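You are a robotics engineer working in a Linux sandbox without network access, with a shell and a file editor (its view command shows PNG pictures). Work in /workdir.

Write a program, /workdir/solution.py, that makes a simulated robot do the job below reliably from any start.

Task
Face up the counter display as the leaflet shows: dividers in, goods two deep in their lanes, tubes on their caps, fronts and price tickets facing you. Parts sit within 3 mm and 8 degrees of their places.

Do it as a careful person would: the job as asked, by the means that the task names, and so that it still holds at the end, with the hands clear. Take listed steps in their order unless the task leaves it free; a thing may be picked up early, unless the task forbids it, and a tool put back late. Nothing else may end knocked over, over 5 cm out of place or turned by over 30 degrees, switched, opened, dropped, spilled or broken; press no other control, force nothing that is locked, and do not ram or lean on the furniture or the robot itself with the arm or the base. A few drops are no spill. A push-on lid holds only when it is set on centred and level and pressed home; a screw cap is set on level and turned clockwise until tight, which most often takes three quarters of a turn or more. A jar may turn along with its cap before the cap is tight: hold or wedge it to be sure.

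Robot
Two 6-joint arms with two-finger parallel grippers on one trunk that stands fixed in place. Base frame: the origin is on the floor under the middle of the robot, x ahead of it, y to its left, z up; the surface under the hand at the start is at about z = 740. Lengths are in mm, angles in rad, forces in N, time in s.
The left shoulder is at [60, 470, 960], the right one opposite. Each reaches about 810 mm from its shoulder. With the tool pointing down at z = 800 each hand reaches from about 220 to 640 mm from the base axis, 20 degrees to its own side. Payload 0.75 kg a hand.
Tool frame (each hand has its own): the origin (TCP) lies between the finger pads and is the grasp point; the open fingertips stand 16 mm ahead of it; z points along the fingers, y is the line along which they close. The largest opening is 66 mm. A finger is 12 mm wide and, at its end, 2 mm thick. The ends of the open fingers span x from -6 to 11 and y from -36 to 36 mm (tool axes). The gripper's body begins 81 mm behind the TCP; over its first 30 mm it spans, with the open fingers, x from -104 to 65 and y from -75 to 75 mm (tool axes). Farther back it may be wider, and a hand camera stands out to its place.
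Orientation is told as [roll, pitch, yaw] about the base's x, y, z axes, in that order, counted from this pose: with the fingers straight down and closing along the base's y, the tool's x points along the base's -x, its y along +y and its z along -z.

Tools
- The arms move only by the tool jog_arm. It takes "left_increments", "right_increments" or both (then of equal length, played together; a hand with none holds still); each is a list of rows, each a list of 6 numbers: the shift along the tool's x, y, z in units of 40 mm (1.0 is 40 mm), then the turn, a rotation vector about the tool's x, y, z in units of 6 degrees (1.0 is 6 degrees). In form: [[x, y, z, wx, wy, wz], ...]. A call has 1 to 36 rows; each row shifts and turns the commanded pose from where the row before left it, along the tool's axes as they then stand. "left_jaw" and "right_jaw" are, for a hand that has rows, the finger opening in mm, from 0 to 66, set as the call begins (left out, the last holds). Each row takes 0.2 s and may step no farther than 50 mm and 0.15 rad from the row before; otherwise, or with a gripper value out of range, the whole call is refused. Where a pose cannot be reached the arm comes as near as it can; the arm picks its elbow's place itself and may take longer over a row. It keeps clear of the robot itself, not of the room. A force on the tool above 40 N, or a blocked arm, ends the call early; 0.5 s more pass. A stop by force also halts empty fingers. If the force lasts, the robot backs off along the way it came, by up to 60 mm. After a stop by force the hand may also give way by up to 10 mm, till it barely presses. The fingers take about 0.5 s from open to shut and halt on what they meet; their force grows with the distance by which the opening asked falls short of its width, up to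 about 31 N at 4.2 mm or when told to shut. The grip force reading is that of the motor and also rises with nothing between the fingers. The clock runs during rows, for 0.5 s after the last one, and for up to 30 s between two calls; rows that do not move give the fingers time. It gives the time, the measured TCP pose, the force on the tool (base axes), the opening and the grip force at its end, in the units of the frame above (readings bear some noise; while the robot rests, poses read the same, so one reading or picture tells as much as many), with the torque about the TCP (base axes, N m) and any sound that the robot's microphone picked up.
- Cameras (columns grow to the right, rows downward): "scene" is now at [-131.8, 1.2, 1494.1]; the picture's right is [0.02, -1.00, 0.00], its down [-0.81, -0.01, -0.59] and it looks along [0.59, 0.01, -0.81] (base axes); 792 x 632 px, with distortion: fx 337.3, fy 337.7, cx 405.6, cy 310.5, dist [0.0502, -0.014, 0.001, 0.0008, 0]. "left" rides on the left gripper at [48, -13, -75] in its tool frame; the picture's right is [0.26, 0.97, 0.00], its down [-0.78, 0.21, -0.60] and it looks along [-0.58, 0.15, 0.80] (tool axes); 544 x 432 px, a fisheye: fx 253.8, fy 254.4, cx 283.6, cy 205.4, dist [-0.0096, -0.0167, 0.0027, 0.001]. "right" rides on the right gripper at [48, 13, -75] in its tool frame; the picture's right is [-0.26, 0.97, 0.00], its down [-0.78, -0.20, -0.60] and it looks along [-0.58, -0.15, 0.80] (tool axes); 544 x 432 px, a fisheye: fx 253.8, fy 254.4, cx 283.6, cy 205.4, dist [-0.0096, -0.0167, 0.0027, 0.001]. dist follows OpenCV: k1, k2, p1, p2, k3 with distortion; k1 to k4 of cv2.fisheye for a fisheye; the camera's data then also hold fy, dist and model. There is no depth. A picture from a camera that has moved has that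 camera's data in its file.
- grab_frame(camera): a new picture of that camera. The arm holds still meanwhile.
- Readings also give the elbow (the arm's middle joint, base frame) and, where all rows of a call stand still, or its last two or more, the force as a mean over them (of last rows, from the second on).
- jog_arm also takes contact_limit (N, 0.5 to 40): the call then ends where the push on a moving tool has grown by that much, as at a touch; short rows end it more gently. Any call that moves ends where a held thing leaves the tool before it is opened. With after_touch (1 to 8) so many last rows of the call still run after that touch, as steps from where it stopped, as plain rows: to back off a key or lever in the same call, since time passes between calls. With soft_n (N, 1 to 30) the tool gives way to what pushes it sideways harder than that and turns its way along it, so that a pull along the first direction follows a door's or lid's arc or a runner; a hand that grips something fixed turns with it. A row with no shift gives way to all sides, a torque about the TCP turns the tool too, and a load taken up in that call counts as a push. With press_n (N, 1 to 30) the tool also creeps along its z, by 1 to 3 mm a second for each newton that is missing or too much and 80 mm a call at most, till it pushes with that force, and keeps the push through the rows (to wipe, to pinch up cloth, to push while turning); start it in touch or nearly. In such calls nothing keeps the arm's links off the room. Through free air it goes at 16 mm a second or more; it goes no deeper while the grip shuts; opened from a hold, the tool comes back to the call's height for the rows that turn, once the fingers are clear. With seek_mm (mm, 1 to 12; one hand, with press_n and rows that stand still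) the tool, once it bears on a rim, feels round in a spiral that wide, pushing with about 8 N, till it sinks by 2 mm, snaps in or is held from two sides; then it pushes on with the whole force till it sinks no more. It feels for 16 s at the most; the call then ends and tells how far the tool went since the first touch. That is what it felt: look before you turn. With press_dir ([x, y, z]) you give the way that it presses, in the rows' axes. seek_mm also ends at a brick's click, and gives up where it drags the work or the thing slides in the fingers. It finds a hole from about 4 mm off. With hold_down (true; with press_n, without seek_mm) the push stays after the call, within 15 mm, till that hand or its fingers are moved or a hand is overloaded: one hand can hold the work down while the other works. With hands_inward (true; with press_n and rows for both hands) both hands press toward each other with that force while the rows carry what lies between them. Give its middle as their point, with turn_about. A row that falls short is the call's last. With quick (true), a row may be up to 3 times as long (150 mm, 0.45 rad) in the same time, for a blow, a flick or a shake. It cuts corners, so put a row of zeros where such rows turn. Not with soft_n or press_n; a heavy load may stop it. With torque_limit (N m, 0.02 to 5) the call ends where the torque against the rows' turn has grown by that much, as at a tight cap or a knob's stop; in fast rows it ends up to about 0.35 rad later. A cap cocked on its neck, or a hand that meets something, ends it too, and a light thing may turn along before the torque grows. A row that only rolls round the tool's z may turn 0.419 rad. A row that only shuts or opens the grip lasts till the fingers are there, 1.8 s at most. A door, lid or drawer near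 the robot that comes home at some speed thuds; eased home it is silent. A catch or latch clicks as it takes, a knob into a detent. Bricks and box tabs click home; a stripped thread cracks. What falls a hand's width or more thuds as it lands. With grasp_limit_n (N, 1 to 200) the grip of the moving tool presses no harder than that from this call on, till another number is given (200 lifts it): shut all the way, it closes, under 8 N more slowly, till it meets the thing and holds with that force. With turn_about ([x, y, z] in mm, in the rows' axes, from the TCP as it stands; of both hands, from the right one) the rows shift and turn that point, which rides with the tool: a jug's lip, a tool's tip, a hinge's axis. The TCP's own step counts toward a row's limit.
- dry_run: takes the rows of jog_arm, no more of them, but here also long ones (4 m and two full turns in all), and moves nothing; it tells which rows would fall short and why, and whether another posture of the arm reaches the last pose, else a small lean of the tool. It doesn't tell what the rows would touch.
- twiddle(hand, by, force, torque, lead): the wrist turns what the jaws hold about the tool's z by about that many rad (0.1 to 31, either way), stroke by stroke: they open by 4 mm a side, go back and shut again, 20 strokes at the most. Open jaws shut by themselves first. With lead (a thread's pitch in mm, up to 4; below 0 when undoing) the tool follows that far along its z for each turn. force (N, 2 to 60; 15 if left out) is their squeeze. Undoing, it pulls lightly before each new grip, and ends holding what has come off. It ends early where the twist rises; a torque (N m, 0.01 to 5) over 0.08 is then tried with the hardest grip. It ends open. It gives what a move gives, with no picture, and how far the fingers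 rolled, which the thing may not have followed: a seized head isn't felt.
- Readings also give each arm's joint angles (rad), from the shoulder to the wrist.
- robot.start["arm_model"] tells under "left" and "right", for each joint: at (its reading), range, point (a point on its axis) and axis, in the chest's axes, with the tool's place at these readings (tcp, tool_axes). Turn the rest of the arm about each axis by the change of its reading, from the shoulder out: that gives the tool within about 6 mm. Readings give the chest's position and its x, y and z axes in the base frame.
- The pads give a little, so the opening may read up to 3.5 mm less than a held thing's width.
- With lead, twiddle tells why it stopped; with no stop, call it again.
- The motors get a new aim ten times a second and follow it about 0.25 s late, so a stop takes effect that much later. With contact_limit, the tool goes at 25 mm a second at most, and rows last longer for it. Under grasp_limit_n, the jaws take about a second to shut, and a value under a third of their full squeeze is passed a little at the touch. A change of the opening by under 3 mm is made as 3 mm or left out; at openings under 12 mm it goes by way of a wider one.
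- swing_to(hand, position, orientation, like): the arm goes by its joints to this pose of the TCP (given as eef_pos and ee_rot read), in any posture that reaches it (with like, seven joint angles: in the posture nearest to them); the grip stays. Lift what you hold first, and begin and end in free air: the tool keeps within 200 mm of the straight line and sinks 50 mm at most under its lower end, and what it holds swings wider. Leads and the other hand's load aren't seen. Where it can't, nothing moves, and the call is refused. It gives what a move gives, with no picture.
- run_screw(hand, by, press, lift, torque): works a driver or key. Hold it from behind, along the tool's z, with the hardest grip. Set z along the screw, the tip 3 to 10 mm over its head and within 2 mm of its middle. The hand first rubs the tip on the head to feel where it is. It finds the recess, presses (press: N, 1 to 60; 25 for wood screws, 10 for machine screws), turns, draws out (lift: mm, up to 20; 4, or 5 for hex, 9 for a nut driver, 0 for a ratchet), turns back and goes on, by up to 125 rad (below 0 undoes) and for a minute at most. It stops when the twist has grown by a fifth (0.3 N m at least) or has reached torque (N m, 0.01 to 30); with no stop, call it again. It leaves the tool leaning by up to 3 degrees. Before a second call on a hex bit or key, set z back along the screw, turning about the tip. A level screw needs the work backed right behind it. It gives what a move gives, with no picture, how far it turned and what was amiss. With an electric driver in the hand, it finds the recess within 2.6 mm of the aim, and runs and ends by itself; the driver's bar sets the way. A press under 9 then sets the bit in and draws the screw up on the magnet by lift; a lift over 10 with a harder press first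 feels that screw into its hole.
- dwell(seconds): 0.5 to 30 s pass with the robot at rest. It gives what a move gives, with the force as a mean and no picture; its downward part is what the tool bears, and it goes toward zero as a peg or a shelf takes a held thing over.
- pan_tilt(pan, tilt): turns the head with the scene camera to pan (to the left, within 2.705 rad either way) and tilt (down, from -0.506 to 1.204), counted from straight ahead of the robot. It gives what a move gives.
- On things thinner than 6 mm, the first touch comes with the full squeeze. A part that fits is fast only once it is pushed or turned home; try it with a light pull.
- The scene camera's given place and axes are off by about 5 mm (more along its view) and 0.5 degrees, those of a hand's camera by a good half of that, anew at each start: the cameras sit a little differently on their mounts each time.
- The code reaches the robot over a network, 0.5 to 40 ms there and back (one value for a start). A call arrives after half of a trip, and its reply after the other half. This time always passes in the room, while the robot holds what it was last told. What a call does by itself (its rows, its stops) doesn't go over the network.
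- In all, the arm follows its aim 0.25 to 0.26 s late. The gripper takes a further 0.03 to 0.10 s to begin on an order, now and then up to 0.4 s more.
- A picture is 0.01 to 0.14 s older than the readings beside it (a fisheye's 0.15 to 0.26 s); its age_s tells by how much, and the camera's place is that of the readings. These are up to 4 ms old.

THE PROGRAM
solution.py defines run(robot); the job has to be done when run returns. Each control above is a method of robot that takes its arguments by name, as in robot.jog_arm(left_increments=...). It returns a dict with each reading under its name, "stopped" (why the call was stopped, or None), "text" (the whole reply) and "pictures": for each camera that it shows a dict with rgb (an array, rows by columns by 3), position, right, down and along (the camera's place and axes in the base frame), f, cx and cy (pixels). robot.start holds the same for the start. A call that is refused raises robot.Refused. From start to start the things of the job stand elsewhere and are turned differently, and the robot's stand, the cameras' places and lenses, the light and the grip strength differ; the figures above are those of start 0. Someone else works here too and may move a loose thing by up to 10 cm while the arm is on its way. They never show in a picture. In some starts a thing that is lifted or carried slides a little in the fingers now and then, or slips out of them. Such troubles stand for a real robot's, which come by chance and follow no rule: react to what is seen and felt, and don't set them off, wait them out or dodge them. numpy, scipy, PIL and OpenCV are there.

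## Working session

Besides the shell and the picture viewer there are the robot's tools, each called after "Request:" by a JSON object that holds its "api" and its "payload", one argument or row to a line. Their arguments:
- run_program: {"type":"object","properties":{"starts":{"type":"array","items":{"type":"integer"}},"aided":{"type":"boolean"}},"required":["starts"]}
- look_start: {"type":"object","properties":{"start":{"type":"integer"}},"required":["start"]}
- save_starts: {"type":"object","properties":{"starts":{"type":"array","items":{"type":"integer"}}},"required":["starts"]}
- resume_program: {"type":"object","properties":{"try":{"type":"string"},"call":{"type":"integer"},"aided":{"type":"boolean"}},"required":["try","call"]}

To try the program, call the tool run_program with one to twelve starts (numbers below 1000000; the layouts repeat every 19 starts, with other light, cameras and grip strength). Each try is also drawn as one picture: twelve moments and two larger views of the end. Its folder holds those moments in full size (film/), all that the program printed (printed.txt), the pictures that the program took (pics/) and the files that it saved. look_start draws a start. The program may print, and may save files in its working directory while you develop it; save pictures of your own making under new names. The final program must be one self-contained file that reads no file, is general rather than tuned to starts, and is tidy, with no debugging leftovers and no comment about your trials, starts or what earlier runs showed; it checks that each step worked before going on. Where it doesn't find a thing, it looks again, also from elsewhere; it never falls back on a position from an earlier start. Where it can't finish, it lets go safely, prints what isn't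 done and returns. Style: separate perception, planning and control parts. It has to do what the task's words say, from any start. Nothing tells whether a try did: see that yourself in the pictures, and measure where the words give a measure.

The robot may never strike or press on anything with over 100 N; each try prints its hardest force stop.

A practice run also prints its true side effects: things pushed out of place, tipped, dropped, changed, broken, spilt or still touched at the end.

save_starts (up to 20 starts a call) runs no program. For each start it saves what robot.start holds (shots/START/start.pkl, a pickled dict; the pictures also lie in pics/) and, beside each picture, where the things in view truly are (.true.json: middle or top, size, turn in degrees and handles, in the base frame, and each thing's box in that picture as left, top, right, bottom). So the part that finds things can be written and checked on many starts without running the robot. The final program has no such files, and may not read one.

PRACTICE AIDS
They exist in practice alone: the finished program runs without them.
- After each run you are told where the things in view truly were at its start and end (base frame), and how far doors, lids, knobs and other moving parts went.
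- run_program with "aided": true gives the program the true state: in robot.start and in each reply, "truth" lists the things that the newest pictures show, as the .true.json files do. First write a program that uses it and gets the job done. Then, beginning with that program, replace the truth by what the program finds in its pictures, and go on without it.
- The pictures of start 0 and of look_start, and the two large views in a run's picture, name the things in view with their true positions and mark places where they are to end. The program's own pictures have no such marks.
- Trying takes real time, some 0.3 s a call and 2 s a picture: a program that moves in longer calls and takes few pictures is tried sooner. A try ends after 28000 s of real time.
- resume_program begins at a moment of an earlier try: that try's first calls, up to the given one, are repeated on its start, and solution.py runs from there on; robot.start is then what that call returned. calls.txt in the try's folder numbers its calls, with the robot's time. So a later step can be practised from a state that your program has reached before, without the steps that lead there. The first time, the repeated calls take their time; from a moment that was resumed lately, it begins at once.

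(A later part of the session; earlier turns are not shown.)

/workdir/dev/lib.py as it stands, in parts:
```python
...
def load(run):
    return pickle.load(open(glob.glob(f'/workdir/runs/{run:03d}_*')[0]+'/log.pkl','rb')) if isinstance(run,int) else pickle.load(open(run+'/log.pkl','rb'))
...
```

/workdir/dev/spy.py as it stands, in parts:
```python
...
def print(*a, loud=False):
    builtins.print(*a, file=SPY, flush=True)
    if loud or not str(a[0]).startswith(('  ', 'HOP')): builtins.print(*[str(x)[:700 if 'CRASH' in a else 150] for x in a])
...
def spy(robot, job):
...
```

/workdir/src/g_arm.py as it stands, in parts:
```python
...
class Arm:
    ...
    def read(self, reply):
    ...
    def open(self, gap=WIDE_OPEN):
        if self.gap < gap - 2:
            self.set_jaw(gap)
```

View /workdir/start0/pics/000_right.png

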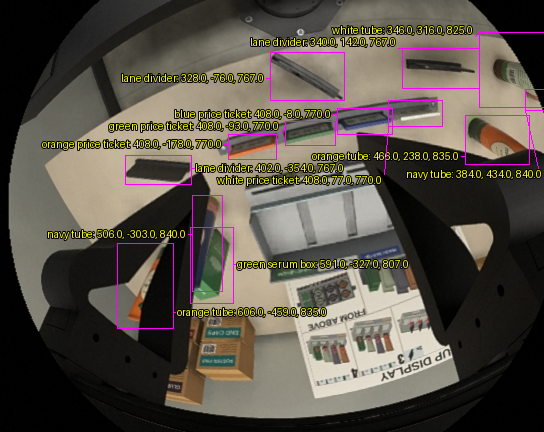

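```bash
cd /workdir && cat dev/lf.py; echo ------; cat dev/sup.py | head -50; ls -la v | head -70; ls -la dev/plan*.npy
```

```text
exec(open('lib.py').read())
from scipy.optimize import least_squares
def frames(s):
    L=load(glob.glob('/workdir/runs/01[45]_start%d'%s)[0]); return L,[(e['kw']['camera'],e['reply']) for e in L['log'] if e['name']=='grab_frame']
ims=[]
for s in (2,5,7,9):
    L,F=frames(s); lf=[t for c,r in F for t in r['truth'] if t['name']=='leaflet']; print(lf[0]); t=lf[0]
    v=View(F[0][1]['pictures']['scene']); sc=Scene(); fill_from_truth(sc,F[0][1]['truth'],np.random.default_rng(0),0); h=HeadSense(F[0][1]['pictures']['scene'],sc.belief)
    print(np.round(list(sc.observe(h,v,reach=3000).values()),2))
    T=standing(*t['centre'][:2],740,(t['yaw']+90)*DEG)
    im=cv2.resize(np.clip(v.rgb[:,:,::-1]*v.gain[::-1],0,255).astype(np.uint8),None,fx=3,fy=3,interpolation=cv2.INTER_CUBIC)
    P=transform(T,[(-97,-210,0),(-97,210,0),(40,210,265),(40,-210,265),(97,-210,265),(97,210,265)]); px=(v.pixels(P)+.5)*3-.5
    for p in px: cv2.circle(im,tuple(np.rint(p).astype(int)),3,(0,0,255),-1)
    c=px.mean(0).astype(int); ims.append(im[c[1]-200:c[1]+260,c[0]-330:c[0]+330])
tile(ims,'a.png',2)
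------
exec(open('lib.py').read())
R={}
for s in range(0,10):
    L,F=frames(s); sc=Scene(); fill_from_truth(sc,F[0][1]['truth'],np.random.default_rng(0),0); sc.backdrop=[]; T0={t:t.pose for t in sc.things}
    H={h:HandSense(h,sc.belief) for h in SIDES}
    for h in H: H[h].find_mount(L['start']['pictures'][h],read_pose(L['start'],h))
    H['scene']=HeadSense(F[0][1]['pictures']['scene'],sc.belief); N=[None]+L['notes']
    for (c,r),n in zip(F,N):
        v=View(r['pictures'][c])
        if n: H[c].motors=n['motors']; H[c].update()
        for b,x in sc.observe(H[c],v,reach=3000 if c=='scene' else 430).items(): R.setdefault((b.kind.name if isinstance(b,Thing) else 'display',c=='scene'),[]).append(x)
    for t in sc.things: R.setdefault(('err '+t.kind.name,False),[]).append(np.linalg.norm((t.pose-T0[t])[:2,3]))
print('; '.join('%s%s %.2f/%.2f'%(k[0][:14],' S' if k[1] else '',np.mean(R[k]),np.percentile(R[k],10)) for k in sorted(R)))
total 6648
drwxr-xr-x  2 agent agent    4096 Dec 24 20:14 .
drwxr-xr-x 10 agent agent    4096 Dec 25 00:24 ..
-rw-r--r--  1 agent agent  518988 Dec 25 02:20 a.png
-rw-r--r--  1 agent agent 2298666 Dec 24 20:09 all0.png
-rw-r--r--  1 agent agent 2270974 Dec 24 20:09 all1.png
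-rw-r--r--  1 agent agent 1683431 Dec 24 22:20 b.png
-rw-r--r--  1 agent agent   19468 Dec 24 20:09 truth.txt
-rw-r--r-- 1 agent agent 35328128 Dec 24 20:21 dev/plan.npy
-rw-r--r-- 1 agent agent 35328128 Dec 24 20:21 dev/plan2.npy
```

```bash
cd /workdir/dev && grep -l "plan.npy\|plan2.npy" *.py; python -c "
import numpy as np,cv2
for n in ('plan','plan2'):
    a=np.load(n+'.npy'); print(a.shape,a.dtype)
"; for f in $(grep -l "plan.npy\|plan2.npy" *.py); do echo "## $f"; cat $f | cut -c1-220; done
```

```text
(920, 1600, 3) float64
(920, 1600, 3) float64
```

```bash
cd /workdir/dev && python -c "
import numpy as np,cv2
a=np.load('plan2.npy'); print(a.min(),a.max())
cv2.imwrite('../v/a.png',np.clip((a-a.min())/(a.max()-a.min())*255,0,255).astype(np.uint8))
"; ls -la --time-style=full-iso *.py | awk '{print $7,$9}' | sort | head -30
```

```text
-24.205523416399956 260.4368980228901
00:07:53.364864150 an6.py
00:09:50.969858903 an7.py
00:14:14.293871491 an8.py
00:15:06.016357840 post.py
00:15:26.349261398 an9.py
01:20:09.450060572 an10.py
01:24:19.709000455 an11.py
01:33:06.854996003 an13.py
01:34:06.054100567 an12.py
01:42:04.625785773 ed.py
01:45:12.896112667 lib.py
01:45:12.896208207 fake.py
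01:45:12.896296757 truth.py
01:45:12.899986263 tickets.py
02:19:12.366229946 an14.py
02:19:53.938203547 an15.py
02:20:12.539222514 an16.py
02:21:50.783533289 e_.py
02:21:50.806237521 an17.py
02:22:25.173715955 spy.py
20:12:52.613260484 e1.py
20:18:30.009195306 xlib.py
20:18:30.016519213 chk.py
20:18:55.278339166 e2.py
20:23:11.649208770 ba0.py
20:24:48.853027853 e3.py
20:26:42.480664841 an3.py
20:30:57.365680279 ba_f.py
20:31:23.768287382 ba_d.py
20:32:06.462900162 mdl.py
```

View /workdir/v/a.png

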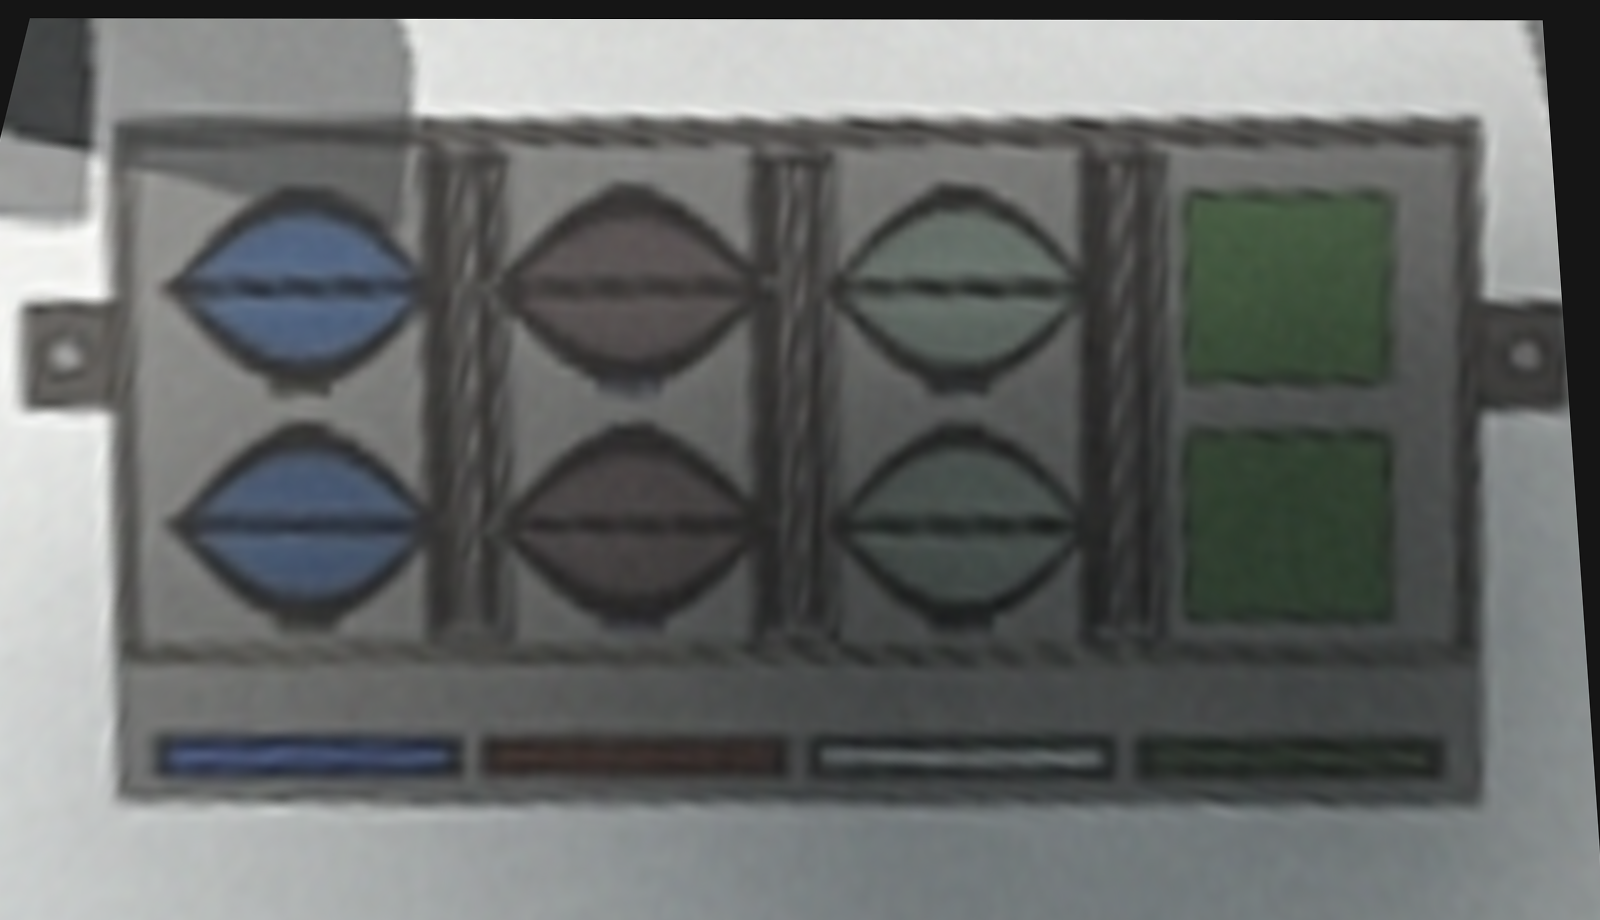

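```bash
cd /workdir && cat > dev/an18.py <<'E'
import re,sys,glob
for f in sorted(glob.glob('/workdir/runs/%s_start*/spy.txt'%sys.argv[1])):
    print('==',f.split('/')[-2]); hist={}
    for h in open(f).read().split('HOP ')[1:]:
        L=h.split('\n'); m=re.search(r'-> ((?:back|front) of lane \d).*\) ([lr]) h *(\d+) tilt *(\d+) az *(\d+)',L[0])
        for l in L:
            p=re.search(r'PLACED believed (\S+) (\S+) \S+ (\S+)/',l)
            if m and p: hist.setdefault(m.group(1),[]).append('%s h%s t%s a%s n%d (%s %s %s)'%(*m.groups()[1:],h.count('touch:'),*p.groups()))
            p=re.search(r'((?:back|front) of lane \d) believed (\S+) (\S+) \S+ (\S+)/',l)
            if p: hist.setdefault(p.group(1),[]).append('[%s %s %s]'%p.groups()[1:])
    for k in sorted(hist): print(' ',k[0]+k[-1],' '.join(hist[k]))
E
python dev/an18.py 020
```

```text
== 020_start1
  b1 l h92 t68 a90 n2 (0.3 -0.3 -0) [0.6 -0.4 0] [0.4 -0.4 0]
  b2 r h92 t62 a30 n2 (1.4 0.3 0) [1.5 0.4 1] [1.2 0.4 2]
  b3 r h92 t56 a75 n1 (1.0 1.5 -2) r h92 t56 a75 n1 (0.9 0.2 -1) [0.7 0.4 -0] [-0.0 0.9 -0]
  b4 r h116 t62 a90 n1 (-1.0 0.8 0) [-1.1 0.9 0] [-2.1 1.1 -0]
  f1 l h184 t62 a90 n1 (1.9 -0.6 0) l h184 t50 a90 n2 (0.4 -1.7 -0) [0.5 -1.7 -0] [-0.0 -2.1 -0]
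  f2 l h194 t62 a90 n3 (3.7 -1.2 1) l h194 t62 a90 n3 (2.8 -1.5 -0) l h194 t62 a90 n3 (2.0 -1.0 1) l h194 t62 a90 n3 (2.3 -0.5 -0) [2.6 -0.3 0] [2.3 -0.3 1]
  f3 l h92 t62 a150 n3 (2.4 -0.4 1) l h92 t56 a150 n3 (0.6 0.3 0) [1.4 0.1 -1] [0.4 0.3 -1]
  f4 r h116 t62 a0 n1 (0.0 0.5 0) [0.1 0.4 0] [-0.1 0.6 1]
== 020_start3
  b1 l h92 t56 a30 n1 (-0.4 -1.1 -0) [-0.2 -1.3 -2] [-0.7 -1.1 -2]
  b2 l h80 t62 a0 n1 (-1.4 -0.7 0) l h80 t62 a0 n1 (-0.7 -1.3 0) [-0.7 -1.3 0] [-1.0 -0.4 2]
  b3 l h92 t68 a150 n3 (0.4 -0.1 1) [0.4 0.1 1] [0.4 0.4 -0]
  b4 r h116 t50 a0 n3 (-1.3 1.0 -0) r h116 t62 a0 n1 (0.4 0.9 0) [0.2 0.9 1] [-0.3 0.6 1]
  f1 l h191 t12 a90 n1 (-0.0 -0.6 -0) [0.1 -0.7 -0] [-0.4 -1.3 -1]
  f2 l h194 t50 a90 n3 (2.7 -2.9 0) l h201 t25 a90 n2 (0.9 -0.6 -1) [1.1 -0.2 -0] [0.7 -0.9 -1]
  f3 l h92 t56 a150 n3 (3.4 -1.7 2) l h92 t62 a150 n1 (2.6 -0.4 1) l h92 t62 a150 n1 (2.4 -1.6 1) l h92 t62 a150 n2 (2.0 -0.2 1) [2.2 0.0 0] [1.8 -0.1 0]
  f4 l h116 t50 a0 n1 (0.0 0.7 -0) [-0.3 1.1 -0] [-0.1 0.9 0]
== 020_start4
  b1 l h184 t50 a90 n2 (0.0 0.2 -0) [-0.1 -0.2 -1] [-0.1 0.0 -1]
  b2 l h80 t62 a0 n1 (0.1 -0.1 0) [0.2 -0.1 0] [-0.2 0.0 -1]
  b3 l h92 t68 a165 n1 (0.0 1.1 1) [-0.0 1.3 1] [0.1 1.1 -0]
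  b4 r h116 t50 a0 n1 (0.5 -0.6 0) [0.3 -0.4 -0] [-0.0 -0.9 0]
  f1 l h184 t62 a90 n3 (-1.1 -1.6 0) l h191 t25 a90 n2 (-0.6 0.8 0) [-0.5 0.8 -0] [-1.2 0.4 -1]
  f2 l h194 t62 a90 n2 (1.0 0.0 -1) [1.0 0.0 -1] [0.7 -0.2 -2]
  f3 l h92 t62 a150 n1 (1.1 0.2 1) [1.4 -0.1 0] [1.1 0.3 1]
  f4 l h116 t50 a0 n1 (-0.8 -1.3 -0) [-1.2 -0.9 -0] [-0.9 -1.4 -0]
== 020_start5
  b1 r h92 t62 a0 n1 (-2.1 0.3 -1) r h92 t62 a0 n1 (-1.6 -0.4 -0) [-1.9 -0.3 0] [-2.0 0.3 0]
  b2 r h80 t62 a0 n1 (-0.2 1.6 -1) [-0.3 1.6 -1] [-1.0 1.8 1]
  b3 r h92 t62 a150 n1 (1.2 0.9 0) [1.0 0.9 0] [1.0 0.9 -1]
  b4 r h116 t12 a0 n2 (-1.0 -0.0 0) [-1.3 0.2 0] [-1.7 0.2 0]
  f1 l h184 t86 a90 n1 (0.7 -0.3 -1) [0.7 -0.3 -1] [0.3 -0.4 -2]
  f2 r h92 t62 a0 n1 (-0.5 -1.7 -3) r h92 t62 a0 n1 (-2.2 -0.2 1) r h92 t62 a0 n2 (0.1 0.1 -0) [1.3 0.4 0] [0.3 0.1 0]
  f3 r h171 t25 a90 n2 (1.1 -0.6 -0) [1.2 -0.3 -1] [0.8 -0.5 2]
  f4 r h116 t62 a0 n1 (0.3 1.4 0) [0.3 1.6 1] [0.3 1.6 0]
== 020_start6
  b1 l h92 t62 a105 n1 (0.2 -0.8 -0) [0.9 -0.6 -0] [0.4 -0.8 -1]
  b2 r h92 t56 a0 n1 (-0.3 1.0 2) [-0.3 1.2 2] [-0.8 1.8 4]
  b3 r h92 t56 a75 n1 (0.9 -0.9 -3) [0.8 -0.8 -2] [0.7 -0.6 -2]
  b4 r h116 t62 a90 n2 (0.7 -0.6 -0) [0.5 -0.5 0] [-0.1 -0.4 -0]
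  f1 r h92 t56 a15 n1 (2.3 -0.7 -3) l h92 t62 a0 n1 (-1.0 -0.1 -2) [-0.7 0.1 -4] [-0.6 0.1 -4]
  f2 r h80 t62 a0 n1 (1.2 -0.6 -0) [1.2 -0.5 0] [1.4 -0.3 0]
  f3 r h92 t56 a150 n1 (1.4 -0.2 -0) [1.4 -0.4 -0] [1.5 -0.2 1]
  f4 r h116 t50 a0 n1 (0.7 1.5 0) r h116 t25 a0 n1 (-0.2 -0.6 -0) [-0.6 -0.7 0] [-0.5 -0.7 0]
```

```bash
cd /workdir && cat > dev/hop.py <<'E'
import re,sys
t=open('/workdir/runs/%s/spy.txt'%sys.argv[1]).read().split('HOP ')[1:]
H=[h for h in t if re.search(sys.argv[2],h.split('\n')[0])]
for h in [H[int(i)] for i in sys.argv[3:]] or H:
    for l in h.split('CHECK')[0].split('\n'):
        l=re.sub(r' [0-9.]+s$','',l); l=re.sub(r'\[(D\d+)?[^*\]]*(\*[a-z0-9]+)[^]]*\]',r'\1\2',l); l=re.sub(r' d [0-9.]+/[0-9.]+','',l)
        if l.strip() and not re.match(r'\s+#\d+ s',l): print(l[:150])
E
python dev/hop.py 020_start1 "front of lane 2" 0 1; python dev/hop.py 020_start3 "front of lane 3" 1
```

```text
#660 t=1511 navy tube          [464. 456.] -> front of lane 2  ( 137   40    0) l h194 tilt 62 az  90 lift 30 tw 0 lean 0 cost 6.2
  #664 l *nt53 err 1.8 -0.7 0.0 yaw -0.4 tilt 0/0.2 at 49.8 459.3 0.0
  #666 l *nt58 err 1.8 -0.7 0.0 yaw -0.4 tilt 0/0.2 at 49.8 459.3 0.0
  holds: gap 7.0 (width 6.0) grip 21.0
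  watcher far 334 az 20 elev 31 across 0.80
  #676 l [D78] err -3.0 1.1 -1.3 yaw -0.0 tilt 3/0.3 at 137.6 84.0 111.7 in hand -0.7 0.0 0.8|0.6 -0.4 0.1
  #677 r D90*nt84 err -2.4 -1.1 0.5 yaw -0.1 tilt 3/1.8 at 138.6 78.9 113.6 in hand 0.5 -0.1 -0.3|0.6 1.2 0.3
  #679 l [D81] err -2.6 -1.1 1.3 yaw 0.1 tilt 2/0.2 at 135.6 40.2 41.3 in hand 0.7 -0.1 -0.4|0.6 1.2 0.3
  #680 r D91*nt74 err -2.4 -0.5 0.1 yaw 0.1 tilt 2/0.2 at 135.9 39.7 41.1 in hand 0.6 -0.2 -0.2|0.6 1.3 0.4
  #690 l [D80] err -2.3 0.6 0.6 yaw 0.0 tilt 1/0.2 at 136.5 39.5 32.6 in hand 0.6 -0.2 -0.2|0.6 1.3 0.4
  #691 r D91*nt77 err -2.2 -0.5 0.4 yaw -0.0 tilt 1/0.6 at 136.7 37.5 32.4 in hand 0.5 -0.2 -0.0|0.6 1.8 0.5
  #700 l [D82] err -1.9 0.4 0.7 yaw 0.2 tilt 2/0.5 at 138.5 39.7 33.7 in hand 0.4 -0.2 -0.0|0.6 1.8 0.5
  #701 r D90*nt80 err -1.9 -0.5 0.5 yaw 0.2 tilt 2/1.0 at 138.5 37.9 33.5 in hand 0.3 -0.2 0.1|0.6 2.3 0.5
  #709 l [D79] err -1.7 -0.5 1.0 yaw -0.0 tilt 2/0.7 at 137.8 39.4 34.0 in hand 0.3 -0.2 0.1|0.6 2.3 0.5
  #710 r D91*nt79 err -1.8 -1.1 -0.2 yaw -0.1 tilt 2/1.1 at 137.6 38.1 33.8 in hand 0.1 -0.2 0.1|0.6 2.8 0.4
  #714 l [D79] err -1.6 -0.6 1.0 yaw -0.0 tilt 2/0.9 at 137.9 38.9 34.0 in hand 0.0 -0.2 0.1|0.6 2.8 0.4
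  #715 r D91*nt79 err -1.7 -1.1 -0.2 yaw -0.1 tilt 2/1.2 at 137.7 37.9 33.8 in hand -0.2 -0.2 0.1|0.5 3.1 0.4
  touch: pressure 1.3 -> 6.5 in 1, height 1.3 off 0.7 -1.9
  #723 l [D80] err -2.6 0.2 0.0 yaw -0.1 tilt 2/1.1 at 138.3 39.6 34.1 in hand -0.2 -0.2 0.1|0.5 3.1 0.4
  #724 r D91*nt78 err -2.4 -0.6 0.1 yaw -0.1 tilt 3/1.6 at 138.6 37.9 34.2 in hand -0.2 -0.2 0.1|0.5 3.6 0.5
  #729 l [D83] err -1.9 0.3 0.3 yaw -0.1 tilt 2/1.2 at 137.6 39.4 34.3 in hand -0.2 -0.2 0.0|0.5 3.6 0.5
  #730 r D90*nt77 err -1.8 -0.4 0.1 yaw -0.1 tilt 2/1.6 at 137.9 37.9 34.2 in hand -0.3 -0.2 0.1|0.5 4.0 0.6
  #734 l [D81] err -1.9 -0.8 0.7 yaw -0.1 tilt 2/1.1 at 137.8 39.4 33.7 in hand -0.3 -0.2 0.1|0.5 4.0 0.6
  #735 r D90*nt83 err -2.0 -1.3 0.4 yaw -0.2 tilt 2/1.4 at 137.6 38.3 33.5 in hand -0.6 -0.2 0.3|0.4 4.4 0.5
  #739 l [D80] err -1.9 -0.6 0.9 yaw -0.1 tilt 2/1.2 at 137.6 39.5 32.9 in hand -0.6 -0.2 0.3|0.4 4.4 0.5
  #740 r D90*nt77 err -1.7 -0.9 0.8 yaw -0.1 tilt 2/1.4 at 137.9 38.8 32.9 in hand -0.7 -0.3 0.3|0.4 4.6 0.6
  touch: pressure 1.9 -> 6.9 in 1, height 1.0 off 1.0 -2.9
  #751 l [D80] err -2.2 0.1 0.3 yaw -0.2 tilt 3/1.2 at 137.9 38.5 35.3 in hand -0.7 -0.3 0.2|0.4 4.6 0.6
  #752 r D90*nt80 err -2.2 -1.1 0.1 yaw -0.2 tilt 3/1.9 at 137.9 35.9 35.1 in hand -1.0 -0.3 0.3|0.3 5.4 0.6
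  #758 l [D81] err -1.7 -0.7 0.1 yaw -0.1 tilt 2/1.3 at 137.4 39.4 33.2 in hand -1.0 -0.3 0.3|0.3 5.4 0.6
  #759 r D91*nt76 err -1.6 -1.1 0.2 yaw -0.1 tilt 3/1.6 at 137.6 38.4 33.3 in hand -1.0 -0.3 0.1|0.3 5.7 0.7
  #766 l [D81] err -1.1 -0.4 0.6 yaw -0.1 tilt 3/1.6 at 138.2 39.2 34.7 in hand -1.0 -0.3 0.1|0.3 5.7 0.7
  #767 r D91*nt86 err -1.3 -1.0 0.2 yaw -0.1 tilt 3/2.0 at 137.9 37.8 34.3 in hand -1.4 -0.3 0.2|0.3 6.2 0.7
  #776 l [D83] err -1.2 0.2 0.7 yaw 0.0 tilt 3/1.4 at 137.8 41.0 33.7 in hand -1.4 -0.3 0.2|0.3 6.2 0.7
  #777 r D91*nt82 err -1.2 -0.4 0.6 yaw 0.1 tilt 3/1.9 at 137.9 39.6 33.6 in hand -1.6 -0.3 0.1|0.3 6.6 0.7
  touch: pressure 1.8 -> 6.5 in 1, height 0.8 off 0.4 -2.7
  #781 l D80*nt55 err -1.0 -0.4 -0.0 yaw -0.4 tilt 0/0.2 at 140.4 38.6 30.0
  #782 r D90*nt82 err -0.9 -0.3 -0.0 yaw -0.5 tilt 0/0.2 at 140.5 38.7 30.0
  #784 l D80*nt61 err -0.9 -0.3 -0.0 yaw -0.4 tilt 0/0.2 at 140.5 38.8 30.0
  #785 r D90*nt84 err -0.9 -0.2 -0.0 yaw -0.5 tilt 0/0.2 at 140.5 38.8 30.0
  PLACED believed 3.7 -1.2 -0.0 1/0 true 4.6 -1.0 0.0 1/0
#785 t=1723 navy tube          [553.  35.] -> front of lane 2  ( 137   40    0) l h194 tilt 62 az  90 lift 56 tw 0 lean 0 cost 3.5
  #791 l D82*nt44 err -0.8 -0.2 -0.0 yaw -0.5 tilt 0/0.2 at 140.6 38.8 30.0
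  #793 l D78*nt48 err -0.8 -0.2 -0.0 yaw -0.5 tilt 0/0.2 at 140.6 38.8 30.0
  holds: gap 7.2 (width 6.0) grip 20.8
  watcher far 311 az 31 elev 34 across 0.70
  #801 l [D76] err -0.1 0.7 0.2 yaw 0.4 tilt 1/0.5 at 138.8 85.1 111.2 in hand 0.7 0.0 -0.3|0.0 0.3 -0.5
  #802 r D87*nt93 err -0.2 -0.9 0.7 yaw 0.3 tilt 1/1.3 at 138.7 81.1 111.7 in hand 0.8 0.0 -1.1|-0.0 1.6 -0.5
  #804 l [D82] err -0.4 -0.1 1.3 yaw 0.3 tilt 1/0.3 at 137.2 40.2 41.3 in hand 0.9 0.0 -1.1|-0.0 1.6 -0.5
  #805 r D87*nt75 err -0.5 -0.0 0.6 yaw 0.3 tilt 1/0.5 at 137.0 40.8 40.6 in hand 0.5 0.1 -0.5|-0.1 1.3 -0.5
  #811 l [D78] err -0.9 0.4 0.7 yaw 0.0 tilt 1/0.4 at 137.7 39.0 33.7 in hand 0.5 0.1 -0.5|-0.1 1.4 -0.5
  #812 r D87*nt72 err -1.0 -0.2 0.6 yaw 0.0 tilt 1/0.7 at 137.4 37.8 33.6 in hand 0.5 0.1 -0.4|-0.1 1.7 -0.6
  #817 l [D81] err -0.9 0.2 1.1 yaw 0.4 tilt 1/0.3 at 137.2 39.8 33.1 in hand 0.5 0.1 -0.5|-0.1 1.7 -0.6
  #818 r D87*nt80 err -1.0 0.3 0.1 yaw 0.3 tilt 1/0.7 at 136.9 38.2 33.1 in hand 0.5 0.1 -0.3|-0.2 2.1 -0.6
  #820 l [D82] err -1.4 0.2 0.9 yaw 0.2 tilt 1/0.5 at 138.0 39.5 32.9 in hand 0.5 0.1 -0.3|-0.2 2.1 -0.6
  #821 r D88*nt76 err -1.5 -0.1 -0.0 yaw 0.2 tilt 1/0.7 at 138.0 38.8 33.0 in hand 0.5 0.1 -0.5|-0.2 2.4 -0.7
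  touch: pressure -1.8 -> 3.3 in 1, height 1.2 off -0.8 -2.2
  #827 l [D81] err -1.1 0.1 0.8 yaw 0.3 tilt 1/0.6 at 138.5 39.2 34.8 in hand 0.5 0.1 -0.5|-0.2 2.4 -0.7
  #828 r D87*nt74 err -1.0 -0.2 0.9 yaw 0.3 tilt 1/0.8 at 138.7 38.7 34.9 in hand 0.6 0.0 -0.6|-0.2 2.6 -0.6
  #837 l [D82] err -0.8 0.2 1.2 yaw -0.1 tilt 2/0.8 at 138.3 40.5 33.2 in hand 0.6 0.0 -0.6|-0.2 2.6 -0.6
  #838 r D88*nt79 err -0.8 0.3 0.9 yaw -0.1 tilt 2/1.1 at 138.3 38.9 32.9 in hand 0.4 0.0 -0.4|-0.2 3.0 -0.6
  #840 l [D83] err -1.2 -0.2 0.4 yaw 0.1 tilt 2/0.9 at 137.6 39.6 32.4 in hand 0.4 0.0 -0.4|-0.2 3.0 -0.6
  #841 r D87*nt79 err -1.1 -0.5 0.1 yaw 0.1 tilt 2/1.1 at 137.7 38.7 32.2 in hand 0.1 0.0 -0.4|-0.2 3.3 -0.6
  #844 l [D82] err -1.2 0.2 0.1 yaw 0.1 tilt 2/0.9 at 137.6 39.9 32.1 in hand 0.0 0.0 -0.4|-0.1 3.3 -0.6
  #845 r D87*nt82 err -1.2 -0.2 0.3 yaw 0.1 tilt 2/1.2 at 137.5 38.8 32.3 in hand 0.1 0.1 -0.6|-0.2 3.7 -0.6
  touch: pressure -3.9 -> 3.2 in 1, height 3.2 off 0.5 -2.2
  #856 l [D82] err -1.2 0.2 1.3 yaw 0.0 tilt 2/1.3 at 137.9 39.4 34.3 in hand 0.1 0.1 -0.6|-0.2 3.7 -0.6
  #857 r D88*nt82 err -1.1 -0.6 0.4 yaw 0.0 tilt 2/1.8 at 138.0 37.6 34.4 in hand 0.1 0.0 -0.8|-0.2 4.2 -0.6
  #860 l [D81] err -0.9 -0.5 1.0 yaw 0.3 tilt 2/1.4 at 138.0 39.4 34.0 in hand 0.1 0.0 -0.8|-0.1 4.2 -0.6
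  #861 r D87*nt80 err -0.8 -0.4 0.8 yaw 0.3 tilt 2/1.4 at 138.1 39.4 33.8 in hand -0.2 0.0 -0.8|-0.1 4.3 -0.6
  touch: pressure -3.8 -> 7.3 in 2, height 1.6 off -0.3 -1.1
  #866 l D80*nt52 err -1.0 -0.8 -0.0 yaw -0.2 tilt 0/0.2 at 139.4 38.2 30.0
  #867 r D88*nt82 err -0.9 -0.6 -0.0 yaw -0.2 tilt 0/0.2 at 139.5 38.4 30.0
  #869 l D79*nt51 err -0.8 -0.6 -0.0 yaw -0.1 tilt 0/0.2 at 139.6 38.4 30.0
  #870 r D88*nt89 err -0.8 -0.5 -0.0 yaw -0.1 tilt 0/0.2 at 139.6 38.5 30.0
  PLACED believed 2.8 -1.5 -0.0 -0/0 true 3.6 -1.0 0.0 0/0
#545 t=1225 white tube         [502.  55.] -> front of lane 3  ( 137  -40    0) l h 92 tilt 62 az 150 lift 30 tw 0 lean 0 cost 5.9
  #551 l D83*wt82 err -0.2 -0.8 -0.0 yaw 0.5 tilt 0/0.2 at 140.2 -41.8 30.0
  #553 l D86*wt78 err -0.3 -0.8 0.0 yaw 0.6 tilt 0/0.2 at 140.1 -41.7 30.0
  holds: gap 48.2 (width 49.7) grip 32.8
  watcher far 344 az 41 elev 35 across 0.77
  #560 l [D94] err -0.9 -1.2 0.1 yaw -0.6 tilt 0/0.5 at 98.9 -16.9 111.1 in hand -1.4 0.0 0.8|-0.1 -0.1 -0.2
  #561 r D67*wt80 err -1.5 -0.8 1.0 yaw -0.6 tilt 0/0.7 at 96.9 -15.8 112.0 in hand -0.9 -0.0 -0.1|-0.1 -1.1 -0.2
  #563 l [D82] err -0.7 -0.9 0.8 yaw -0.5 tilt 1/0.5 at 138.1 -38.0 43.8 in hand -0.9 -0.0 -0.1|-0.1 -1.1 -0.2
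  #564 r D63*wt68 err -0.9 -0.7 1.0 yaw -0.5 tilt 1/0.5 at 137.8 -37.8 44.0 in hand -0.9 -0.1 -0.6|-0.1 -1.1 -0.2
  #571 l [D82] err -1.3 -0.3 1.7 yaw -0.1 tilt 1/0.4 at 137.3 -40.1 32.7 in hand -0.9 -0.1 -0.6|-0.1 -1.1 -0.2
  #572 r D63*wt67 err -1.4 -0.2 1.9 yaw -0.0 tilt 1/0.4 at 137.1 -40.1 32.9 in hand -0.8 -0.1 -0.8|-0.1 -1.1 -0.2
  touch: pressure 1.7 -> 7.6 in 1, height 1.8 off 0.6 0.2
  #576 l D91*wt76 err -0.2 -0.4 -0.0 yaw 0.8 tilt 0/0.2 at 139.2 -40.4 30.0
  #577 r D65*wt62 err -0.1 -0.4 -0.0 yaw 0.8 tilt 0/0.2 at 139.3 -40.4 30.0
  #579 l D84*wt82 err 0.0 -0.4 0.0 yaw 0.7 tilt 0/0.2 at 139.4 -40.4 30.0
  #580 r D67*wt62 err 0.1 -0.4 0.0 yaw 0.7 tilt 0/0.2 at 139.4 -40.4 30.0
  PLACED believed 2.6 -0.4 0.0 1/0 true 2.6 0.0 0.0 0/0
```

```bash
cd /workdir && ls && wc -l src/*.py && ls dev old && ls -d */ | head -50
```

```text
dev
old
pics
runs
shots
solution.py
src
start0
v
   267 src/a_geometry.py
   139 src/b_models.py
   304 src/b_things.py
   278 src/c_vision.py
   114 src/c_watch.py
   249 src/d_belief.py
   171 src/d_finder.py
   101 src/e_paths.py
   338 src/f_plans.py
   202 src/g_arm.py
   138 src/h_rig.py
   245 src/i_carry.py
    99 src/j_job.py
  2645 total
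dev:
an10.py
an11.py
an12.py
an13.py
an14.py
an15.py
an16.py
an17.py
an18.py
an3.py
an4.py
an5.py
an6.py
an7.py
an8.py
an9.py
ba.py
ba0.py
ba_b.py
ba_d.py
ba_f.py
ba_t.py
bx.sh
chk.py
cmds.py
cs.py
cs2.py
dba.py
e1.py
e10.py
e11.py
e2.py
e3.py
e4.py
e5.py
e6.py
e7.py
e8.py
e9.py
e_.py
ed.py
err1.pkl
err1.py
err2.py
fake.py
hop.py
intr.py
lag.py
lag2.py
lf.py
lib.py
log.pkl
mdl.py
plan.npy
plan2.npy
plate.py
post.py
q.py
rec.py
rect_hand.py
rs.py
s1.py
s2.pkl
s2.py
s3.pkl
s3.py
s4.py
spy.py
st1.py
st2.py
st3.py
st4.py
st5.py
st6.py
sup.py
t1.py
t2.py
t3.py
t4.py
tickets.py
truth.py
tubes.pkl
unwrap.py
xlib.py

old:
h_skills_old.py
src_017
src_018
src_019
src_020
dev/
old/
pics/
runs/
shots/
src/
start0/
v/
```

```bash
cd /workdir && cat src/i_carry.py
```

```text
# ======================================================================
# Control: picking and placing
# ======================================================================

APPROACH, HOVER, FIRM = 12.0, 3.5, 3.0
MOST_SLIDE = 11.0
EMPTY_GAP = 1.0
PUSH_GAP, PUSH_HEIGHT = 16.0, 43.0


class Carry:
    """One hop, carried out. Whatever happens, it ends with the hand empty and drawn back.

    visit is the end of the hop that is being worked on, goal is where the thing is to be let go, slack is the
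    arm's strain in free air just above there, and watcher is the other hand's sense while that looks on.
    """

    def __init__(self, rig, hop):
        self.rig, self.scene, self.hop = rig, rig.scene, hop
        self.arm, self.thing = rig.arms[hop.source.arm.hand], hop.thing
        self.visit, self.goal, self.slack, self.watcher = hop.source, None, 0.0, None
        self.missing = [thing.missing for thing in self.scene.things]

    @property
    def holds(self):
        return self.thing.carrier is not None and self.arm.gap > EMPTY_GAP

    @property
    def foot(self):
        return self.thing.local[:3, 3]

    def run(self):
        source = self.hop.source
        way_back = replace(self.hop, place=self.thing.place, target=replace(source, pose=source.pose @ standing(0, 0, 0, source.twist)))
        try:
            self.pick()
            self.deliver(self.hop)
        except Trouble as trouble:
            self.rig.planner.shunned.append(self.visit)
            if self.holds and not isinstance(trouble, Slipped):
                with suppress(Trouble):
                    self.deliver(way_back)
            self.let_go()
            raise

    def deliver(self, hop):
        """Take the thing to a hop's target and put it down; the rest of the way is planned anew whenever it has slid."""
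        for _ in range(3):
            onward, grip = self.rig.planner.onward(hop, self.arm.q), inverse(self.thing.local)
            if onward is None:
                self.visit = hop.target
                raise Trouble(f"there is nowhere to put the {self.thing.kind.name}")
            self.visit, gate = onward.target, onward.target.postures[GATE]
            if self.watcher is None or np.abs(gate - self.arm.q).max() > 0.2:
                self.watcher = None
                self.rig.go(self.arm, gate)
                self.watcher = self.rig.post_watcher(self.arm, self.thing, self.visit)
                self.look()
            if np.linalg.norm(difference(inverse(self.thing.local), grip) * np.repeat([1, 100], 3)) < 3:
                break
        self.put(onward.place)

    def let_go(self):
        """Set down what the hand still holds right where it is, note where it may be, and draw back."""
        arm, thing = self.arm, self.thing
        with suppress(Trouble):
            self.slack = arm.strain()
            while self.holds and self.pressure() < 2 * FIRM and thing.spot[2] > self.scene.table.pose[2, 3] - 15:
                arm.slide(shifted(arm.pose, -12 * UP))
        if thing.carrier is not None:
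            near = [visit.pose for visit in (self.hop.source, self.visit) if np.linalg.norm(visit.pose[:2, 3] - thing.pose[:2, 3]) < 30]
            ground = near[0][2, 3] if near else self.scene.table.pose[2, 3]
            self.scene.leave(thing, arm.sense, standing(*thing.pose[:2, 3], ground, yaw_of(thing.pose)), None)
            thing.confirmed = False
        if EMPTY_GAP < arm.gap < self.hop.grasp.gap - 3:
            with suppress(Trouble):
                arm.set_jaw(self.hop.grasp.gap)
        self.rig.withdraw(arm)

    def look(self):
        """Look with the hand's own camera, which sees too little of a held thing to find it anew, and with the watcher's."""
        thing = self.thing
        self.rig.look(self.arm.sense, suspect=thing if self.watcher is thing.carrier is None else None)
        if self.watcher:
            if thing.carrier:
                self.scene.belief.loosen(thing, 0.7 * freedom(thing))
            self.rig.look(self.watcher, suspect=thing, only=True)

    def confirm(self):
        """Look whether the thing still stands where the hop begins, and nothing has come into the way or gone astray."""
        self.look()
        moved = difference(self.thing.pose, self.visit.pose)
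        if self.thing.missing or np.linalg.norm(moved[:3]) > 8 or np.linalg.norm(moved[3:]) > 0.17:
            raise Trouble(f"the {self.thing.kind.name} has moved")
        if any(thing.missing and not missing for thing, missing in zip(self.scene.things, self.missing)):
            raise Trouble("something has been moved")
        line = self.arm.model.line(self.arm.q, self.grasp_pose())
        if line is None or self.rig.mover(self.arm, but=[self.thing]).clearance(line).min() < 1:
            raise Trouble(f"something is in the way to the {self.thing.kind.name}")

    def grasp_pose(self, back=0.0):
        return self.thing.pose @ standing(0, 0, 0, self.hop.source.twist) @ self.hop.grasp.pose @ pose(None, (0, 0, -back))

    def pick(self):
        arm, thing, grasp, source = self.arm, self.thing, self.hop.grasp, self.hop.source
        gap = WIDE_OPEN if source.twist else grasp.gap
        if arm.gap > gap + 2:
            arm.set_jaw(gap)
        self.rig.go(arm, source.postures[OUTSIDE])
        arm.open(gap)
        self.rig.look(self.rig.head)
        self.confirm()
        arm.slide(self.grasp_pose(36))
        self.confirm()
        arm.trim(self.grasp_pose(36), TCP, 2.0, tries=3)
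        arm.slide(self.grasp_pose())
        arm.trim(self.grasp_pose(), TCP, 1.3, tries=3)
        arm.set_jaw(0)
        if arm.gap < EMPTY_GAP or abs(arm.gap - grasp.width) > 5:
            thing.place, thing.confirmed, thing.looks = None, False, 0
            arm.set_jaw(gap)
            raise Trouble(f"the fingers did not close on the {thing.kind.name}")
        self.scene.take(thing, arm.sense, grasp, source.twist)
        arm.slide(*stations(arm.pose, source.lift)[[ABOVE, GATE]])

    def holding_pose(self, up=0.0):
        """The tool's pose at which the thing, as it sits in the fingers, is so high over its goal."""
        return shifted(self.goal.pose, up * UP) @ inverse(self.thing.local)

    def height(self):
        return self.thing.pose[2, 3] - self.goal.pose[2, 3]

    def most_height(self):
        """How high the corner of the thing's foot is that is farthest over its goal."""
        points = self.thing.shape.points
        points = points[points[:, 2] < 0.1]
        return (transform(self.thing.pose, points) - transform(self.goal.pose, points))[:, 2].max()

    def pressure(self):
        """By how many mm the arm's aim lies below what the thing rests on."""
        return self.arm.strain() - self.slack

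    def descend(self, up):
        """Bring the thing to a height over its goal, if the hand has room for that."""
        arm = self.arm
        line = arm.model.line(arm.q, self.holding_pose(up))
        if line is None or replace(self.rig.mover(arm), load=None).clearance(line[-1])[0] < 0:
            raise Trouble(f"the {self.thing.kind.name} has slid too far in the fingers")
        arm.slide(self.holding_pose(up), step=4)

    def touch_down(self):
        """Lower the thing with the shoulder until it rests on something."""
        for _ in range(5):
            self.arm.lower(max(self.height(), 1) + FIRM + 1, self.foot)
            if self.pressure() > FIRM:
                return
        raise Trouble(f"the {self.thing.kind.name} meets no ground")

    def hover(self, up):
        """Hold the thing just over a height above its goal, so that the shoulder alone can lower it there."""
        arm = self.arm
        for _ in range(4):
            if self.pressure() > FIRM and self.height() < up + HOVER + 2:
                arm.lower(self.height() - up - HOVER - self.pressure(), self.foot)
            arm.trim(self.holding_pose(up), self.foot, 0.7, HOVER)
            self.look()
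            if np.linalg.norm(arm.miss(self.holding_pose(up), self.foot, HOVER)[0]) < 1:
                break

    def set_down(self, exactly):
        """Stand the thing on its goal. With no one watching, the first touch tells how far it has slid in the fingers."""
        arm, thing = self.arm, self.thing
        self.descend(HOVER)
        if not (exactly and self.watcher):
            self.touch_down()
            thing.local = inverse(arm.pose) @ shifted(thing.pose, -min(self.height(), MOST_SLIDE) * UP)
        for _ in range(3 * exactly):
            self.hover(0)
            self.touch_down()
            if np.linalg.norm(thing.pose[:2, 3] - self.goal.pose[:2, 3]) < 1.2:
                break
        if exactly and self.height() > MOST_SLIDE / 2:
            raise Trouble(f"the {thing.kind.name} comes to rest too high")

    def insert(self, depth):
        """Lower the thing so deep into a groove or slot, with both its ends."""
        arm, thing = self.arm, self.thing
        for _ in range(5):
            self.descend(depth + HOVER)
            self.hover(depth)
            arm.lower(self.height() - depth + 3, self.foot)
            arm.slide(self.goal.pose @ pose(None, -2.5 * UP) @ inverse(thing.local), step=2.5)
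            self.look()
            if self.most_height() < depth * (0.5 if self.watcher else 0.7):
                return
            arm.lower(self.height() - depth - HOVER - max(self.pressure(), 0) - 3, self.foot)
        raise Trouble(f"the {thing.kind.name} does not go in")

    def put(self, place):
        arm, thing, visit = self.arm, self.thing, self.visit
        self.goal = Body(thing.shape, visit.pose)
        self.goal.hand_over(self.scene.display)
        depth = sunk_depth(self.goal.local[:3, 3])
        try:
            arm.slide(self.holding_pose(visit.lift), self.holding_pose(depth + APPROACH))
            self.slack = arm.strain()
            self.look()
            if depth:
                self.insert(depth)
            else:
                self.set_down(place is not None)
        except Trouble as trouble:
            if self.holds and not isinstance(trouble, Slipped):
                arm.slide(*stations(arm.pose, visit.lift - max(self.height(), 0))[[ABOVE, GATE]])
            raise
        rest = self.goal.pose if depth else shifted(self.goal.pose, (thing.pose - self.goal.pose)[:3, 3] * [1, 1, 0])
        self.scene.leave(thing, arm.sense, rest, place)
        if place and thing.kind in TICKETS:
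            arm.set_jaw(PUSH_GAP)
            self.straighten()
        else:
            arm.set_jaw(self.hop.grasp.gap)
        for _ in range(2):
            arm.slide(arm.pose @ pose(None, (0, 0, -STANDOFF / 2)))
            self.look()

    def straighten(self):
        """Push a leaning ticket upright with the near fingertip, so that it drops into its slot."""
        arm, thing = self.arm, self.thing
        leans = np.arange(15, 36, 3) * DEG
        for tip in (-2.0, -0.5, 1.0):
            seat = self.scene.where(thing.place)
            tools = (seat @ pose(turn_y(-leans), (tip, 0, PUSH_HEIGHT))
                     @ pose(None, (PUSH_GAP / 2, 0, -TICKET_PINCH_Z)) @ self.hop.grasp.pose)
            tool = self.rig.mover(arm, but=[thing]).roomiest(arm.q, tools)
            if tool is None:
                raise Trouble(f"the {thing.kind.name} cannot be pushed upright")
            arm.slide(tool, step=3)
            self.scene.settle(thing, seat, 2)
            self.look()
            off = inverse(seat) @ thing.pose
            if not self.watcher or off[2, 3] < 2.5 and off[0, 2] > -0.08:
                break
```

```bash
cd /workdir && cat src/j_job.py
```

```text
# ======================================================================
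# The job
# ======================================================================

STEPS = sorted({place.step for place in PLACES})
MOST_HOPS = 70
TOLERANCES = (1.6, 1.8, 2.1, 2.4, 2.7)


class Job:
    """The leaflet's steps, one after another. astray lists the things that have to be set into their places anew."""

    def __init__(self, robot):
        self.rig = Rig(robot)
        self.scene, self.planner = self.rig.scene, self.rig.planner
        self.astray, self.attempts, self.hops = [], [], 0

    def empty_places(self, step):
        return [place for place in PLACES if place.step <= step and all(thing.place is not place for thing in self.scene.things)]

    def open_jobs(self, step):
        """Pairs of a thing and a place, for the earliest step with empty places."""
        empty = self.empty_places(step)
        return [(thing, place) for place in empty if place.step == empty[0].step
                for thing in self.scene.things if thing.kind is place.kind and thing.place is None and not thing.missing]

    def next_hop(self, step):
        while self.astray:
            thing = self.astray[0]
            hop = thing.place and self.planner.next_hop([(thing, thing.place)])
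            if not hop or hop.thing is thing:
                self.astray.pop(0)
            if hop:
                return hop
        jobs = self.open_jobs(step)
        return self.planner.next_hop(jobs) if jobs else None

    def judge(self, thing, tolerance):
        """Mark a placed thing that sits badly, unless it has been set there many times."""
        if (thing.place and thing not in self.astray and self.attempts.count(thing.place) <= len(TOLERANCES)
                and not self.scene.sits_well(thing, tolerance)):
            self.astray.append(thing)

    def fill(self, step):
        """Carry things until the places of a step are filled, or no way is found."""
        while self.hops < MOST_HOPS:
            self.rig.find_all()
            hop = self.next_hop(step)
            if hop is None:
                break
            self.hops += 1
            try:
                Carry(self.rig, hop).run()
            except Trouble as trouble:
                print(f"Trying anew, for {trouble}.")
            if hop.thing.place:
                self.judge(hop.thing, TOLERANCES[min(self.attempts.count(hop.thing.place), len(TOLERANCES) - 1)])
                self.attempts.append(hop.thing.place)

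    def check(self, step):
        """Look at the display from two sides; tells whether all that belongs there by now sits well."""
        placed = [thing for thing in self.scene.things if thing.place]
        middle = transform(self.scene.display.pose, (140, 0, 60))
        looks = [self.rig.inspect(middle, 300, azimuth) for azimuth in (-0.7, 0.7)]
        for thing in placed:
            if max((seen[thing] for seen in looks if thing in seen), default=1) < BARELY_SEEN and thing.place.step == step:
                thing.place, thing.confirmed, thing.looks = None, False, 0
            self.judge(thing, TOLERANCES[-1])
        return not self.astray and not self.empty_places(step)

    def work(self):
        self.rig.survey()
        for step in STEPS:
            for _ in range(3):
                self.fill(step)
                if self.check(step):
                    break
                for thing in self.scene.things:
                    thing.looks = 0
            if self.empty_places(step):
                return

    def report(self):
        faults = [f"{place.name} has no {place.kind.name}" for place in self.empty_places(STEPS[-1])]
        faults += [f"the {thing.kind.name} in {thing.place.name} is out of line"
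                   for thing in self.scene.things if thing.place and not self.scene.sits_well(thing)]
        print("Not done: " + "; ".join(faults) + "." if faults else "The display is faced up.")


def run(robot):
    job = Job(robot)
    for part in (job.work, job.rig.park):
        try:
            part()
        except Trouble as trouble:
            print(f"Giving up, for {trouble}.")
    job.report()
```

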